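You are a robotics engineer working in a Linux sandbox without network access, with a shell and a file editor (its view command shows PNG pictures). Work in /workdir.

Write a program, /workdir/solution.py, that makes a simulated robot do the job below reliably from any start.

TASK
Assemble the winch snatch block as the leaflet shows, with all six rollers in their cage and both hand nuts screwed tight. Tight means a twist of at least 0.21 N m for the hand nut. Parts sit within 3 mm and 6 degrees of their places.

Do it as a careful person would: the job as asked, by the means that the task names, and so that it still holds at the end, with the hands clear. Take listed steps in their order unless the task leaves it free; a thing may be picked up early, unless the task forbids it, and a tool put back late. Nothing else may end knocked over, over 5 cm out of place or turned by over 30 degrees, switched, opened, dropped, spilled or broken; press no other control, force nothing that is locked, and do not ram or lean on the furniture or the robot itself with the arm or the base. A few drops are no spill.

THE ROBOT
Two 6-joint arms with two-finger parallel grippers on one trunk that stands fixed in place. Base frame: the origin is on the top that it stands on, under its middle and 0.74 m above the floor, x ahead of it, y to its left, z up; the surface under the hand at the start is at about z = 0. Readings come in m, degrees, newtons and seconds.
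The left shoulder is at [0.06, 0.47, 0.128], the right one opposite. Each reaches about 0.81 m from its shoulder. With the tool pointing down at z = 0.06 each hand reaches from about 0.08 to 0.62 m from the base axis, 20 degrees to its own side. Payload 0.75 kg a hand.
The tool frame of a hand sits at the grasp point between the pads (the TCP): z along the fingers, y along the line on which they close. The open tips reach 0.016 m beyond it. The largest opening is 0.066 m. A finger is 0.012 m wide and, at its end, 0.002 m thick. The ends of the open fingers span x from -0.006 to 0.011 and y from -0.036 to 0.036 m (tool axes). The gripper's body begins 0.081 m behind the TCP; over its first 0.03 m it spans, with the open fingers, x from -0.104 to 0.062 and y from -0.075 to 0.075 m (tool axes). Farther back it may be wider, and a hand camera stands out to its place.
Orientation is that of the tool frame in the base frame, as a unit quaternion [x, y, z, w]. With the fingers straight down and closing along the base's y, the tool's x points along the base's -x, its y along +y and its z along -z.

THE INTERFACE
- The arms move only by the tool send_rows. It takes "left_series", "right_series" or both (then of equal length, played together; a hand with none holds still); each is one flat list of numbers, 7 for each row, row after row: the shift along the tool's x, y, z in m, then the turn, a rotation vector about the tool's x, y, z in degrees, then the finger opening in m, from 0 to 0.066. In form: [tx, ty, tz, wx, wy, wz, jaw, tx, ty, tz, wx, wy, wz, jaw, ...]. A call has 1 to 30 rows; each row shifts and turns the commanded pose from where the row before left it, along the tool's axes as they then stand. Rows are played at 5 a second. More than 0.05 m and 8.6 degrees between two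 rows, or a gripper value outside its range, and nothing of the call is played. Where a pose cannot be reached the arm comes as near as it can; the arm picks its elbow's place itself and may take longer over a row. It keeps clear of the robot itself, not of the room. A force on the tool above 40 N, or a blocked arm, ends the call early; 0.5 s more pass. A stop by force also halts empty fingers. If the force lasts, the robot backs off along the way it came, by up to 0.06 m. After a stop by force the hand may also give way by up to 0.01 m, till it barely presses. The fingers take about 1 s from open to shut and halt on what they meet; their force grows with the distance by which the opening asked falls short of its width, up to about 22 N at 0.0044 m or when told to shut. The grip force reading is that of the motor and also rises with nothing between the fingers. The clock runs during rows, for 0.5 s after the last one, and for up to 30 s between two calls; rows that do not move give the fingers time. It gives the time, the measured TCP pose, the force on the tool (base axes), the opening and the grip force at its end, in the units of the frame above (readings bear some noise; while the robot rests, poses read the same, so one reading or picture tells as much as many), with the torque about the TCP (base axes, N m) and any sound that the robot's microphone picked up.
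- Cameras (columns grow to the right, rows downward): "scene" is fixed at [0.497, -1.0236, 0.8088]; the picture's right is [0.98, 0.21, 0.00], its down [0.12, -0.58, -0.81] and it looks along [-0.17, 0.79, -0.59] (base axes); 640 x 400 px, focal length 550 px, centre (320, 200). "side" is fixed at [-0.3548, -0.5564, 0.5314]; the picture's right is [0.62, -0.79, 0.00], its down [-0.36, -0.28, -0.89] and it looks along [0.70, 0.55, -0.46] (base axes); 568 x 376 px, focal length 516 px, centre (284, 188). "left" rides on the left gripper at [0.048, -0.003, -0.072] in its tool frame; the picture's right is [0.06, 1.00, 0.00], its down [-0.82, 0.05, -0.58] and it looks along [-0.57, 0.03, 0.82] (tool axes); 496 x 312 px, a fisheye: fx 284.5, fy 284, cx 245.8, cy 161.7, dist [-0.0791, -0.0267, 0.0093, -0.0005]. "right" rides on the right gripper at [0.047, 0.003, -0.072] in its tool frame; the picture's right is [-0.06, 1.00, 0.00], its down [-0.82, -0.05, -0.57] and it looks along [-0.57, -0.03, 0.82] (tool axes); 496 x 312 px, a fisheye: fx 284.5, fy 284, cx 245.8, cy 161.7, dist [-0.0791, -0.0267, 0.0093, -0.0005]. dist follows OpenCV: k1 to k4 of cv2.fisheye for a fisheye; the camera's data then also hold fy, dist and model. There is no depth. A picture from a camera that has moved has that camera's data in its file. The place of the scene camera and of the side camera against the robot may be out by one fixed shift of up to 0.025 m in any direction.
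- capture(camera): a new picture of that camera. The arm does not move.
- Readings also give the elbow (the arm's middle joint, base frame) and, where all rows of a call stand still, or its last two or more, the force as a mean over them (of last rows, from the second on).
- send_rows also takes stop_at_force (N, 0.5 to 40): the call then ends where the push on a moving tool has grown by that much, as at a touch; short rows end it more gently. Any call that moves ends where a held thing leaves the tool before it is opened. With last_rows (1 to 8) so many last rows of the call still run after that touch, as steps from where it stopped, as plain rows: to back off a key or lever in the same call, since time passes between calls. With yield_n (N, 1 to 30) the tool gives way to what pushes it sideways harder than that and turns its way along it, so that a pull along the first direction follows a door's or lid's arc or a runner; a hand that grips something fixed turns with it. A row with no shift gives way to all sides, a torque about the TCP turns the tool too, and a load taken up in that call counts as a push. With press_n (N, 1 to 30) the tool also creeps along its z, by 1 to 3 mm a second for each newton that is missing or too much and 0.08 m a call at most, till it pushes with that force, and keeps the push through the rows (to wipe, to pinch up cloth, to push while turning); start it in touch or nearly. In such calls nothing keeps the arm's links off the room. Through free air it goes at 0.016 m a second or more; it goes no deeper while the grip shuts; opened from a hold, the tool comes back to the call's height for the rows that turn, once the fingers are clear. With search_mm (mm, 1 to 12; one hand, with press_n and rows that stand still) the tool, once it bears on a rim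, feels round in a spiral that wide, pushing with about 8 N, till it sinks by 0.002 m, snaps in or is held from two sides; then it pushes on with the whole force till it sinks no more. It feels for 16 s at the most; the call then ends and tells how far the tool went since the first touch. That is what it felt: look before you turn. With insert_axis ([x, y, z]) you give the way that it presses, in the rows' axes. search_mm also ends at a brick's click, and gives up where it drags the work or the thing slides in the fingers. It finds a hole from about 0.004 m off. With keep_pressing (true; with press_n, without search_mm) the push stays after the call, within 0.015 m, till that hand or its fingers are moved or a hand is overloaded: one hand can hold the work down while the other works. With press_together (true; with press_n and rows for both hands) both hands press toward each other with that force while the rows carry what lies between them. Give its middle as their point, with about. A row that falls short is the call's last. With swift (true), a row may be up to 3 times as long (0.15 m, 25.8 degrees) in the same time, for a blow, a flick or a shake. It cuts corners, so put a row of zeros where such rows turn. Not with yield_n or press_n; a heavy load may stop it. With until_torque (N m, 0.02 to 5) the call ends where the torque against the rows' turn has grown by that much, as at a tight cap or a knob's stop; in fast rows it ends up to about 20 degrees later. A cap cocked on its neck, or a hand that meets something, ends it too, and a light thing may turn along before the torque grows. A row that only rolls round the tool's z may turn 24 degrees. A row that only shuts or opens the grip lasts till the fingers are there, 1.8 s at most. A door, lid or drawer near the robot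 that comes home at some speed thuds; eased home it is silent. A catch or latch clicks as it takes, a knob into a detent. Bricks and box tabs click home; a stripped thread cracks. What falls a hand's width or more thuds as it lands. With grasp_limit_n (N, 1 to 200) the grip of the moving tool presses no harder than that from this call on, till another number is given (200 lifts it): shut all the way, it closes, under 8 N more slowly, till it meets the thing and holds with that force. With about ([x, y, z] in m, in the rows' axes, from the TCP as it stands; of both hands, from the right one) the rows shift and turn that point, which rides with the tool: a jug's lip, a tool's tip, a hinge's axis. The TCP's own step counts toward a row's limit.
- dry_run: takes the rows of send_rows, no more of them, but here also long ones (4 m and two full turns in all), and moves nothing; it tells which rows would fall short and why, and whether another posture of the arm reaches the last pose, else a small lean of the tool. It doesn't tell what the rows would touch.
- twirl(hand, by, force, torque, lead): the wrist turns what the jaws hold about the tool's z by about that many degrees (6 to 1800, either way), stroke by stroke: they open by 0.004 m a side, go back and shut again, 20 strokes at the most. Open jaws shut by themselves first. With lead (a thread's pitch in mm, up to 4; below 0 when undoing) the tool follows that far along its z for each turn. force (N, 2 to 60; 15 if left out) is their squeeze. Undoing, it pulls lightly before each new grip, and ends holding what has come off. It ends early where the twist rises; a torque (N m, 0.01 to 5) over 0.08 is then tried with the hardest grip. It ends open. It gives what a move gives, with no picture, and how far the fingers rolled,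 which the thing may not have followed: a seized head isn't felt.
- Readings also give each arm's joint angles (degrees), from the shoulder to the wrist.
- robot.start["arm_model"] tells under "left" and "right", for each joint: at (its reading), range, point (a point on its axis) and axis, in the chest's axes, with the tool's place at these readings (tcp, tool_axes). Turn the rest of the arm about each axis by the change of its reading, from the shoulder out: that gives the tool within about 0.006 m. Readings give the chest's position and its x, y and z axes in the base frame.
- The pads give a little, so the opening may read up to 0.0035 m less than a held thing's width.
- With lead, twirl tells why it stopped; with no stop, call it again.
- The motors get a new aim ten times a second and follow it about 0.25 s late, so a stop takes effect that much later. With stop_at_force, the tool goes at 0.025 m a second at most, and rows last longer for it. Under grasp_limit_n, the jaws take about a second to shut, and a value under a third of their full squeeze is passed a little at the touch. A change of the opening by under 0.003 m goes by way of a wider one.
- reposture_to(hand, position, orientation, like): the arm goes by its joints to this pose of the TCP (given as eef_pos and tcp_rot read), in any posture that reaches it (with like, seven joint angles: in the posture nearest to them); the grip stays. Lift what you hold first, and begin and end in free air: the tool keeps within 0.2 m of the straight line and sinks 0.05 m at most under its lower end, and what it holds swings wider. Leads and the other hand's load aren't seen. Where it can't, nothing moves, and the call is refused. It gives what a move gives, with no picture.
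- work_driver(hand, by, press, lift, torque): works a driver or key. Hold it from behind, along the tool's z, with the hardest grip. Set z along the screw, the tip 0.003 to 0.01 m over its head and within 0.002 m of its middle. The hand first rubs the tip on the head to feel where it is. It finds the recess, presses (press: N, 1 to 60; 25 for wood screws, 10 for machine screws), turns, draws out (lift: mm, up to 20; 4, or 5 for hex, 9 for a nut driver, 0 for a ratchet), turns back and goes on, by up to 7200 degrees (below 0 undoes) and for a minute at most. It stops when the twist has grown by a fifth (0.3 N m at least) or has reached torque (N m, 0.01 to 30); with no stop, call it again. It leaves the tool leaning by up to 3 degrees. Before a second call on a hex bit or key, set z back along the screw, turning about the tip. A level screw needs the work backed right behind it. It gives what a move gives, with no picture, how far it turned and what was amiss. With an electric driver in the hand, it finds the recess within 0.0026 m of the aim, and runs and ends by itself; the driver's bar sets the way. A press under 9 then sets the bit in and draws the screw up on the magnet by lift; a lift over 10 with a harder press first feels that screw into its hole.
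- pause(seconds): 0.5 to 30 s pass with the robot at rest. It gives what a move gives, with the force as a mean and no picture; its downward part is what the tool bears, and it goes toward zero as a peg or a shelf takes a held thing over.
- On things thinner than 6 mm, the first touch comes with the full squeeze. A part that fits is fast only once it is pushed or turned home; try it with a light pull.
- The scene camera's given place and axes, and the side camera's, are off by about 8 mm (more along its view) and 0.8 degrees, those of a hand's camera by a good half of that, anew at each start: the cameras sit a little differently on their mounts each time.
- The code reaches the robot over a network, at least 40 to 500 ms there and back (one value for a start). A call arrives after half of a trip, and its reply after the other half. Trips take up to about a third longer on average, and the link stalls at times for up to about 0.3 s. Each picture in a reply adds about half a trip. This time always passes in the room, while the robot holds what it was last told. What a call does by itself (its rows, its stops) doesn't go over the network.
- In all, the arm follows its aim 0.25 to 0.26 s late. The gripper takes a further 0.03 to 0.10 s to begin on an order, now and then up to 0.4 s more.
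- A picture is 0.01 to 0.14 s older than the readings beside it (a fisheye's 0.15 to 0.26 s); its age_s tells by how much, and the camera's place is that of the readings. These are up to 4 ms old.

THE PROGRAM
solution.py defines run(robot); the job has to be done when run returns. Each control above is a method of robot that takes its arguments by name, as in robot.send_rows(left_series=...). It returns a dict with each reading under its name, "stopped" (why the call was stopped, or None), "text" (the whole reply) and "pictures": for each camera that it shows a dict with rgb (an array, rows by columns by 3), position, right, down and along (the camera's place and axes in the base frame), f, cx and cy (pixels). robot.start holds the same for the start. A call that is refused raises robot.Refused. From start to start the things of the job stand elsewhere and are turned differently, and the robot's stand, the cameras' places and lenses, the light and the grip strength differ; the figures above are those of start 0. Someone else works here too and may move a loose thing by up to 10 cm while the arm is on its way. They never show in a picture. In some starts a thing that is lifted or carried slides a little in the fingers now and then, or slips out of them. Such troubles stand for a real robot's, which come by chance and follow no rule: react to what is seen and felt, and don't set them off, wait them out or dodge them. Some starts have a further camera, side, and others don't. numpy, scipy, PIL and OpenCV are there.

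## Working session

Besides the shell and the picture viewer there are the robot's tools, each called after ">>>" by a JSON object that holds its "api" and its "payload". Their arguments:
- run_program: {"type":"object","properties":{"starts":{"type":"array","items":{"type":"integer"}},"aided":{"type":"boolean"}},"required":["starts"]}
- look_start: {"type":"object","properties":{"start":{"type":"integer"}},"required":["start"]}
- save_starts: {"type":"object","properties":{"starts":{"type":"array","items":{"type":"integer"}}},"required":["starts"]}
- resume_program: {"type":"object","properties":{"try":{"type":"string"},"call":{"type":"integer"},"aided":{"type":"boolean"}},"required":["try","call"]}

Start 0 reads:
clock: 0.0
left_eef_pos: [0.2899, -0.0013, 0.2127]
left_tcp_rot: [0.0, 1.0, 0.007, -0.004]
left_wrist_force: [-0.4, 0.7, -1.1]
left_torque: [-0.06, -0.06, 0.03]
left_opening: 0.066
left_grip_force: 0.0
left_joint angles: [64.0, 42.3, 0.0, 27.7, 0.1, 110.9, 63.9]
left_elbow: [0.168, 0.2491, 0.31]
right_eef_pos: [0.3825, -0.3336, 0.2429]
right_tcp_rot: [-0.002, 1.0, -0.002, -0.005]
right_wrist_force: [-1.3, -0.2, -0.4]
right_torque: [0.01, -0.06, 0.01]
right_opening: 0.066
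right_grip_force: 0.0
right_joint angles: [22.9, -1.3, 0.0, 88.8, 0.1, 93.2, 22.7]
right_elbow: [0.1091, -0.4498, 0.429]
chest position: [-0.0001, -0.0001, 0.1281]
chest axes: [[1.0, 0.0004, 0.0], [-0.0004, 1.0, 0.0], [0.0, 0.0, 1.0]]
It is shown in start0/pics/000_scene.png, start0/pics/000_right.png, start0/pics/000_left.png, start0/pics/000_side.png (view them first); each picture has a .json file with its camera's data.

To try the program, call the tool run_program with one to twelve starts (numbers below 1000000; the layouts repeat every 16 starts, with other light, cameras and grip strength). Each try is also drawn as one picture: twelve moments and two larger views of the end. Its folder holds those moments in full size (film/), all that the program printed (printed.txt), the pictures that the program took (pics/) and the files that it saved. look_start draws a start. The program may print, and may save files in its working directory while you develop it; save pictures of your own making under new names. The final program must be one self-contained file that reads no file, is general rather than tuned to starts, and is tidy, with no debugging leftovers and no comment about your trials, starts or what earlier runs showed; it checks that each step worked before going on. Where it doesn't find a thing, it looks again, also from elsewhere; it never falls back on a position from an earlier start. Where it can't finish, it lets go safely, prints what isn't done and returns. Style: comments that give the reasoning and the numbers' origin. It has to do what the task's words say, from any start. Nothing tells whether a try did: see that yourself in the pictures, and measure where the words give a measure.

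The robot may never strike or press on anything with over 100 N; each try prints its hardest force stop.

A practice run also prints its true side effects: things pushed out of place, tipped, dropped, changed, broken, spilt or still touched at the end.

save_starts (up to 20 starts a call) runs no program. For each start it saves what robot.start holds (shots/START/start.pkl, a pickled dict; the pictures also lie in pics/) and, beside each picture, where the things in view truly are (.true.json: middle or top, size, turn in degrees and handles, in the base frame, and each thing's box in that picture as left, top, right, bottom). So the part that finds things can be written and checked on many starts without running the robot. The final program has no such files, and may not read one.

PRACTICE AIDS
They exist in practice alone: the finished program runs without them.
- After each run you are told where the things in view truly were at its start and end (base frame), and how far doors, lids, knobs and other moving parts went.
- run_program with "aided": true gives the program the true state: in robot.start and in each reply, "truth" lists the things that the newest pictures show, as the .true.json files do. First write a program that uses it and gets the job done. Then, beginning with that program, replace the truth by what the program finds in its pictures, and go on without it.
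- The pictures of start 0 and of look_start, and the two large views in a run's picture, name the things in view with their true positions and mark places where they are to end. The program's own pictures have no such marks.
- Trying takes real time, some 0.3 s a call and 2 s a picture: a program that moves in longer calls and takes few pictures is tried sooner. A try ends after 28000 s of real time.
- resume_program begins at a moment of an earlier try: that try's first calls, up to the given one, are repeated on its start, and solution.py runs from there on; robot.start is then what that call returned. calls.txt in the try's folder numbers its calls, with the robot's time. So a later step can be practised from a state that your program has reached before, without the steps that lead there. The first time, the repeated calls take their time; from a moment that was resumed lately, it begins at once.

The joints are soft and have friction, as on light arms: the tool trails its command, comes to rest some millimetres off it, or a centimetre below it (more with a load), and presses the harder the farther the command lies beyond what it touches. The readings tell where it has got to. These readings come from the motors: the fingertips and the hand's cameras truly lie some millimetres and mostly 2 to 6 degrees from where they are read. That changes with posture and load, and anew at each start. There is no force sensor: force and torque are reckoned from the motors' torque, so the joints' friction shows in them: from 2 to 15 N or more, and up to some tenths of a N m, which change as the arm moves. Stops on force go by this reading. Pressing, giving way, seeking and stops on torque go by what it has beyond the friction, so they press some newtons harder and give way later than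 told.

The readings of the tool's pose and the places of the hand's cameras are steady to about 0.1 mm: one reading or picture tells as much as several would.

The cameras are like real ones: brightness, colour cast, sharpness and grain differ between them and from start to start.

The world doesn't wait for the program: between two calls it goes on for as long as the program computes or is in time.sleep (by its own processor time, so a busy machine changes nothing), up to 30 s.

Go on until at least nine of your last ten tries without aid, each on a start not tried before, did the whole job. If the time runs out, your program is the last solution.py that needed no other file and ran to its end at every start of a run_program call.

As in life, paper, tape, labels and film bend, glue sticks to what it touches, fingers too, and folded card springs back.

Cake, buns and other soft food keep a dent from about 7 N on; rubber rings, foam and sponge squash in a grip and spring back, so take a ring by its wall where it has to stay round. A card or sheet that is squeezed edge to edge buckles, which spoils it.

```bash
cd /workdir; ls -laR . | head -50; cat start0/pics/*.json; nproc; free -g; python3 -c "import cv2, scipy, numpy; print(cv2.__version__, scipy.__version__, numpy.__version__)"
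```

```text
.:
total 16
drwxr-xr-x  4 agent agent 4096 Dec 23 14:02 .
drwxr-xr-x 22 root  root  4096 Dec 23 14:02 ..
drwxr-xr-x  2 agent agent 4096 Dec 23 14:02 pics
drwxr-xr-x  3 agent agent 4096 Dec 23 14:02 start0

./pics:
total 8
drwxr-xr-x 2 agent agent 4096 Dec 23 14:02 .
drwxr-xr-x 4 agent agent 4096 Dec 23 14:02 ..

./start0:
total 12
drwxr-xr-x 3 agent agent 4096 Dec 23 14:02 .
drwxr-xr-x 4 agent agent 4096 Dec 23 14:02 ..
drwxr-xr-x 2 agent agent 4096 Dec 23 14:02 pics

./start0/pics:
total 1288
drwxr-xr-x 2 agent agent   4096 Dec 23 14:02 .
drwxr-xr-x 3 agent agent   4096 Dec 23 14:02 ..
-rw-r--r-- 1 agent agent    276 Jan  1  1970 000_left.json
-rw-r--r-- 1 agent agent 255518 Jan  1  1970 000_left.png
-rw-r--r-- 1 agent agent    276 Jan  1  1970 000_right.json
-rw-r--r-- 1 agent agent 243065 Jan  1  1970 000_right.png
-rw-r--r-- 1 agent agent    197 Jan  1  1970 000_scene.json
-rw-r--r-- 1 agent agent 434780 Jan  1  1970 000_scene.png
-rw-r--r-- 1 agent agent    200 Jan  1  1970 000_side.json
-rw-r--r-- 1 agent agent 351453 Jan  1  1970 000_side.png
{"position": [0.2433, -0.0063, 0.2849], "right": [-0.0589, 0.9982, 0.0153], "down": [0.8214, 0.0397, 0.5689], "along": [0.5673, 0.0461, -0.8223], "f": 284.5, "cx": 245.8, "cy": 161.7, "fy": 284.0, "dist": [-0.0791, -0.0267, 0.0093, -0.0005], "model": "fisheye", "age_s": 0.21}{"position": [0.3353, -0.3301, 0.3155], "right": [0.057, 0.9984, -0.0022], "down": [0.8229, -0.0457, 0.5663], "along": [0.5653, -0.034, -0.8241], "f": 284.5, "cx": 245.8, "cy": 161.7, "fy": 284.0, "dist": [-0.0791, -0.0267, 0.0093, -0.0005], "model": "fisheye", "age_s": 0.23}{"position": [0.497, -1.0236, 0.8088], "right": [0.9781, 0.2081, 0.0], "down": [0.1232, -0.5792, -0.8058], "along": [-0.1677, 0.7882, -0.5922], "f": 549.5, "cx": 320.0, "cy":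 200.0, "age_s": 0.045}{"position": [-0.3548, -0.5564, 0.5314], "right": [0.6152, -0.7884, 0.0], "down": [-0.3631, -0.2834, -0.8876], "along": [0.6998, 0.5461, -0.4606], "f": 516.5, "cx": 284.0, "cy": 188.0, "age_s": 0.026}2
               total        used        free      shared  buff/cache   available
Mem:               3           0           3           0           0           3
Swap:              0           0           0
4.12.0 1.16.1 2.3.5
```

View /workdir/start0/pics/000_scene.png

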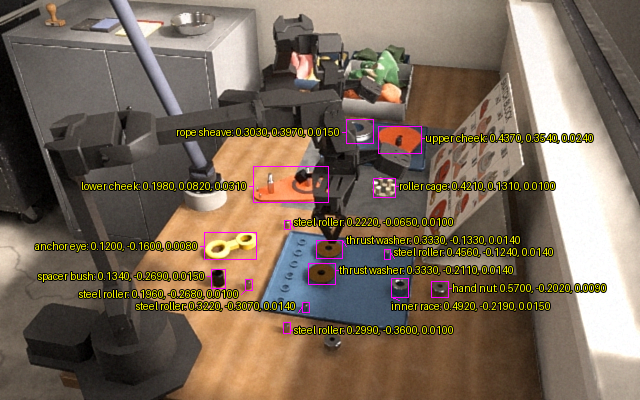

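View /workdir/start0/pics/000_right.png

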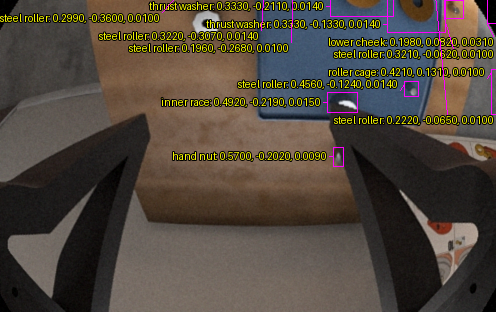

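View /workdir/start0/pics/000_left.png

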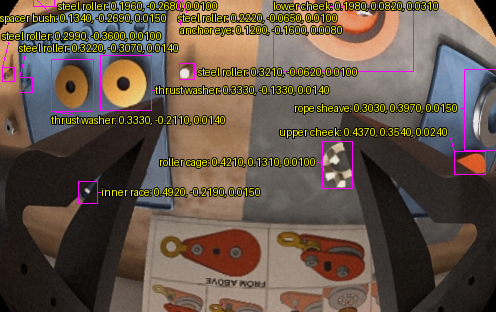

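View /workdir/start0/pics/000_side.png

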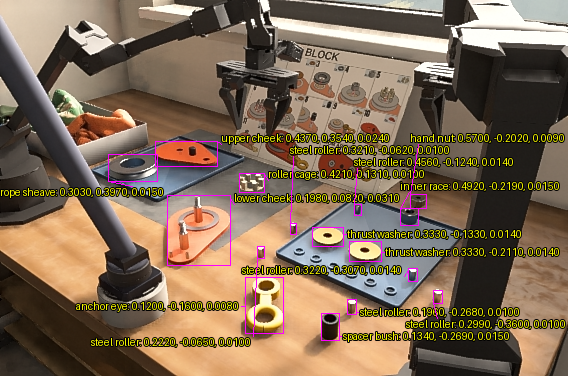

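>>> {"api": "save_starts", "payload": {"starts": [0,1,2,3,4,5,6,7,8,9,10,11,12,13,14,15]}}

```text
shots/0: start.pkl, pics/000_scene.true.json, pics/000_right.true.json, pics/000_left.true.json, pics/000_side.true.json
shots/1: start.pkl, pics/000_scene.true.json, pics/000_right.true.json, pics/000_left.true.json, pics/000_side.true.json
shots/2: start.pkl, pics/000_scene.true.json, pics/000_right.true.json, pics/000_left.true.json, pics/000_side.true.json
shots/3: start.pkl, pics/000_scene.true.json, pics/000_right.true.json, pics/000_left.true.json, pics/000_side.true.json
shots/4: start.pkl, pics/000_scene.true.json, pics/000_right.true.json, pics/000_left.true.json, pics/000_side.true.json
shots/5: start.pkl, pics/000_scene.true.json, pics/000_right.true.json, pics/000_left.true.json, pics/000_side.true.json
shots/6: start.pkl, pics/000_scene.true.json, pics/000_right.true.json, pics/000_left.true.json, pics/000_side.true.json
shots/7: start.pkl, pics/000_scene.true.json, pics/000_right.true.json, pics/000_left.true.json, pics/000_side.true.json
shots/8: start.pkl, pics/000_scene.true.json, pics/000_right.true.json, pics/000_left.true.json, pics/000_side.true.json
shots/9: start.pkl, pics/000_scene.true.json, pics/000_right.true.json, pics/000_left.true.json, pics/000_side.true.json
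shots/10: start.pkl, pics/000_scene.true.json, pics/000_right.true.json, pics/000_left.true.json, pics/000_side.true.json
shots/11: start.pkl, pics/000_scene.true.json, pics/000_right.true.json, pics/000_left.true.json, pics/000_side.true.json
shots/12: start.pkl, pics/000_scene.true.json, pics/000_right.true.json, pics/000_left.true.json, pics/000_side.true.json
shots/13: start.pkl, pics/000_scene.true.json, pics/000_right.true.json, pics/000_left.true.json, pics/000_side.true.json
shots/14: start.pkl, pics/000_scene.true.json, pics/000_right.true.json, pics/000_left.true.json, pics/000_side.true.json
shots/15: start.pkl, pics/000_scene.true.json, pics/000_right.true.json, pics/000_left.true.json, pics/000_side.true.json
```

```bash
cd /workdir; ls -la shots/0 shots/0/pics; python3 -c "
import pickle, json
d=pickle.load(open('shots/0/start.pkl','rb'))
for k,v in d.items():
    if k=='pictures':
        for c,p in v.items(): print(c,{a:(b.shape if hasattr(b,'shape') and a=='rgb' else b) for a,b in p.items()})
    else: print(k, repr(v))
"; cat shots/0/pics/000_scene.true.json
```

```text
shots/0:
total 2300
drwxr-xr-x  3 agent agent    4096 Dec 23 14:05 .
drwxr-xr-x 18 agent agent    4096 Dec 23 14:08 ..
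drwxr-xr-x  2 agent agent    4096 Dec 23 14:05 pics
-rw-r--r--  1 agent agent 2342461 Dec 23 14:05 start.pkl

shots/0/pics:
total 1272
drwxr-xr-x 2 agent agent   4096 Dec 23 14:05 .
drwxr-xr-x 3 agent agent   4096 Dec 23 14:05 ..
-rw-r--r-- 1 agent agent    276 Jan  1  1970 000_left.json
-rw-r--r-- 1 agent agent 244536 Jan  1  1970 000_left.png
-rw-r--r-- 1 agent agent   2702 Jan  1  1970 000_left.true.json
-rw-r--r-- 1 agent agent    276 Jan  1  1970 000_right.json
-rw-r--r-- 1 agent agent 238154 Jan  1  1970 000_right.png
-rw-r--r-- 1 agent agent   2660 Jan  1  1970 000_right.true.json
-rw-r--r-- 1 agent agent    197 Jan  1  1970 000_scene.json
-rw-r--r-- 1 agent agent 431309 Jan  1  1970 000_scene.png
-rw-r--r-- 1 agent agent   2756 Jan  1  1970 000_scene.true.json
-rw-r--r-- 1 agent agent    200 Jan  1  1970 000_side.json
-rw-r--r-- 1 agent agent 336177 Jan  1  1970 000_side.png
-rw-r--r-- 1 agent agent   2785 Jan  1  1970 000_side.true.json
stopped None
text 'clock: 0.0\nleft_eef_pos: [0.2899, -0.0013, 0.2127]\nleft_tcp_rot: [0.0, 1.0, 0.007, -0.004]\nleft_wrist_force: [-0.4, 0.7, -1.1]\nleft_torque: [-0.06, -0.06, 0.03]\nleft_opening: 0.066\nleft_grip_force: 0.0\nleft_joint angles: [64.0, 42.3, 0.0, 27.7, 0.1, 110.9, 63.9]\nleft_elbow: [0.168, 0.2491, 0.31]\nright_eef_pos: [0.3825, -0.3336, 0.2429]\nright_tcp_rot: [-0.002, 1.0, -0.002, -0.005]\nright_wrist_force: [-1.3, -0.2, -0.4]\nright_torque: [0.01, -0.06, 0.01]\nright_opening: 0.066\nright_grip_force: 0.0\nright_joint angles: [22.9, -1.3, 0.0, 88.8, 0.1, 93.2, 22.7]\nright_elbow: [0.1091, -0.4498, 0.429]\nchest position: [-0.0001, -0.0001, 0.1281]\nchest axes: [[1.0, 0.0004, 0.0], [-0.0004, 1.0, 0.0], [0.0, 0.0, 1.0]]'
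clock 0.0
left_eef_pos [0.2899, -0.0013, 0.2127]
left_tcp_rot [0.0, 1.0, 0.007, -0.004]
left_wrist_force [-0.4, 0.7, -1.1]
left_torque [-0.06, -0.06, 0.03]
left_opening 0.066
left_grip_force 0.0
left_joint angles [64.0, 42.3, 0.0, 27.7, 0.1, 110.9, 63.9]
left_elbow [0.168, 0.2491, 0.31]
right_eef_pos [0.3825, -0.3336, 0.2429]
right_tcp_rot [-0.002, 1.0, -0.002, -0.005]
right_wrist_force [-1.3, -0.2, -0.4]
right_torque [0.01, -0.06, 0.01]
right_opening 0.066
right_grip_force 0.0
right_joint angles [22.9, -1.3, 0.0, 88.8, 0.1, 93.2, 22.7]
right_elbow [0.1091, -0.4498, 0.429]
chest position [-0.0001, -0.0001, 0.1281]
chest axes [[1.0, 0.0004, 0.0], [-0.0004, 1.0, 0.0], [0.0, 0.0, 1.0]]
scene {'position': array([ 0.497 , -1.0236,  0.8088]), 'right': array([0.9781, 0.2081, 0.    ]), 'down': array([ 0.1232, -0.5792, -0.8058]), 'along': array([-0.1677,  0.7882, -0.5922]), 'f': 549.5, 'cx': 320.0, 'cy': 200.0, 'age_s': 0.045, 'rgb': (400, 640, 3)}
right {'position': array([ 0.3353, -0.3301,  0.3155]), 'right': array([ 0.057 ,  0.9984, -0.0022]), 'down': array([ 0.8229, -0.0457,  0.5663]), 'along': array([ 0.5653, -0.034 , -0.8241]), 'f': 284.5, 'cx': 245.8, 'cy': 161.7, 'fy': 284.0, 'dist': array([-0.0791, -0.0267,  0.0093, -0.0005]), 'model': 'fisheye', 'age_s': 0.23, 'rgb': (312, 496, 3)}
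left {'position': array([ 0.2433, -0.0063,  0.2849]), 'right': array([-0.0589,  0.9982,  0.0153]), 'down': array([0.8214, 0.0397, 0.5689]), 'along': array([ 0.5673,  0.0461, -0.8223]), 'f': 284.5, 'cx': 245.8, 'cy': 161.7, 'fy': 284.0, 'dist': array([-0.0791, -0.0267,  0.0093, -0.0005]), 'model': 'fisheye', 'age_s': 0.21, 'rgb': (312, 496, 3)}
side {'position': array([-0.3548, -0.5564,  0.5314]), 'right': array([ 0.6152, -0.7884,  0.    ]), 'down': array([-0.3631, -0.2834, -0.8876]), 'along': array([ 0.6998,  0.5461, -0.4606]), 'f': 516.5, 'cx': 284.0, 'cy': 188.0, 'age_s': 0.026, 'rgb': (376, 568, 3)}
arm_model {'left': {'at': [63.95, 42.3, 0.0, 27.71, 0.14, 110.93, 63.88], 'range': [[-175.0, 175.0], [-104.0, 70.0], [0.0, 0.0], [2.0, 178.0], [-175.0, 175.0], [-105.0, 126.0], [-175.0, 175.0]], 'point': [[0.06, 0.47, -0.048], [0.06, 0.47, 0.0], [0.06, 0.47, 0.0], [0.168, 0.249, 0.1819], [0.2505, 0.0802, 0.2503], [0.2918, -0.0042, 0.2845], [0.2908, -0.0028, 0.1797]], 'axis': [[0.0, 0.0, -1.0], [0.8984, 0.4391, 0.0], [0.0, 0.0, 0.0], [0.8984, 0.4391, 0.0], [-0.4127, 0.8442, -0.342], [0.8988, 0.4384, -0.0022], [0.0091, -0.0136, 0.9999]], 'slides': [False, False, False, False, False, False, False], 'tcp': [0.2901, -0.0015, 0.0847], 'tool_axes': [[-1.0, 0.0012, 0.0083], [0.0013, 0.9999, 0.0136], [-0.0083, 0.0136, -0.9999]]}, 'right': {'at': [22.87, -1.32, 0.0, 88.79, 0.09, 93.22, 22.68], 'range': [[-175.0, 175.0], [-104.0, 70.0], [0.0, 0.0], [2.0, 178.0], [-175.0, 175.0], [-105.0, 126.0], [-175.0, 175.0]], 'point': [[0.06, -0.47, -0.048], [0.06, -0.47, 0.0], [0.06, -0.47, 0.0], [0.1085, -0.4495, 0.3013], [0.2926, -0.3719, 0.3102], [0.3846, -0.333, 0.3146], [0.3834, -0.3334, 0.2098]], 'axis': [[0.0, 0.0, 1.0], [-0.3887, 0.9214, 0.0], [0.0, 0.0, 0.0], [-0.3887, 0.9214, 0.0], [0.9205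, 0.3883, 0.0441], [-0.3888, 0.9213, 0.0016], [-0.0117, -0.0031, -0.9999]], 'slides': [False, False, False, False, False, False, False], 'tcp': [0.3824, -0.3337, 0.1148], 'tool_axes': [[-0.9999, -0.0026, 0.0109], [-0.0026, 1.0, -0.0031], [-0.0109, -0.0031, -0.9999]]}}
{"time_s": 0.0, "things": [{"name": "lower cheek", "centre": [0.198, 0.082, 0.031], "size": [0.2, 0.122, 0.063], "yaw": -149.0, "tilt": 0, "foot_top_z": [0.0, 0.063], "box": [253, 166, 328, 202]}, {"name": "thrust washer", "centre": [0.333, -0.133, 0.014], "size": [0.056, 0.056, 0.004], "yaw": -90.0, "tilt": 0, "foot_top_z": [0.012, 0.016], "box": [316, 240, 342, 258]}, {"name": "thrust washer", "centre": [0.333, -0.211, 0.014], "size": [0.056, 0.056, 0.004], "yaw": -90.0, "tilt": 0, "foot_top_z": [0.012, 0.016], "box": [308, 263, 335, 284]}, {"name": "inner race", "centre": [0.492, -0.219, 0.015], "size": [0.032, 0.032, 0.022], "yaw": 173.0, "tilt": 0, "foot_top_z": [0.004, 0.026], "box": [391, 278, 408, 297]}, {"name": "rope sheave", "centre": [0.303, 0.397, 0.015], "size": [0.11, 0.11, 0.021], "yaw": -90.0, "tilt": 0, "foot_top_z": [0.004, 0.025], "box": [346, 119, 373, 143]}, {"name": "roller cage", "centre": [0.421, 0.131, 0.01], "size": [0.056, 0.056, 0.02], "yaw": 149.0, "tilt": 0, "foot_top_z": [0.0, 0.02], "box": [373, 178, 395, 197]}, {"name": "steel roller", "centre": [0.456, -0.124, 0.014], "size": [0.012, 0.012, 0.019], "yaw": -21.0, "tilt": 0, "foot_top_z": [0.004, 0.023], "box": [384, 249, 390, 259]}, {"name": "steel roller", "centre": [0.321, -0.062, 0.01], "size": [0.012, 0.012, 0.019], "yaw": -143.0, "tilt": 0, "foot_top_z": [0.0, 0.019]}, {"name": "steel roller", "centre": [0.322, -0.307, 0.014], "size": [0.012, 0.012, 0.019], "yaw": 67.0, "tilt": 0, "foot_top_z": [0.004, 0.023], "box": [302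, 302, 309, 312]}, {"name": "steel roller", "centre": [0.196, -0.268, 0.01], "size": [0.012, 0.012, 0.019], "yaw": -83.0, "tilt": 0, "foot_top_z": [0.0, 0.019], "box": [245, 279, 252, 290]}, {"name": "steel roller", "centre": [0.222, -0.065, 0.01], "size": [0.012, 0.012, 0.019], "yaw": -144.0, "tilt": 0, "foot_top_z": [0.0, 0.019], "box": [284, 220, 290, 229]}, {"name": "steel roller", "centre": [0.299, -0.36, 0.01], "size": [0.012, 0.012, 0.019], "yaw": -139.0, "tilt": 0, "foot_top_z": [0.0, 0.019], "box": [283, 322, 290, 333]}, {"name": "spacer bush", "centre": [0.134, -0.269, 0.015], "size": [0.025, 0.025, 0.03], "yaw": -171.0, "tilt": 0, "foot_top_z": [0.0, 0.03], "box": [211, 269, 225, 288]}, {"name": "anchor eye", "centre": [0.12, -0.16, 0.008], "size": [0.116, 0.056, 0.016], "yaw": -143.0, "tilt": 1, "foot_top_z": [-0.001, 0.017], "box": [204, 232, 256, 259]}, {"name": "upper cheek", "centre": [0.437, 0.354, 0.024], "size": [0.182, 0.122, 0.024], "yaw": -90.0, "tilt": 0, "foot_top_z": [0.012, 0.036], "box": [378, 126, 421, 153]}, {"name": "hand nut", "centre": [0.57, -0.202, 0.009], "size": [0.032, 0.032, 0.018], "yaw": 167.0, "tilt": 0, "foot_top_z": [0.0, 0.018], "box": [431, 281, 448, 297]}]}
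```

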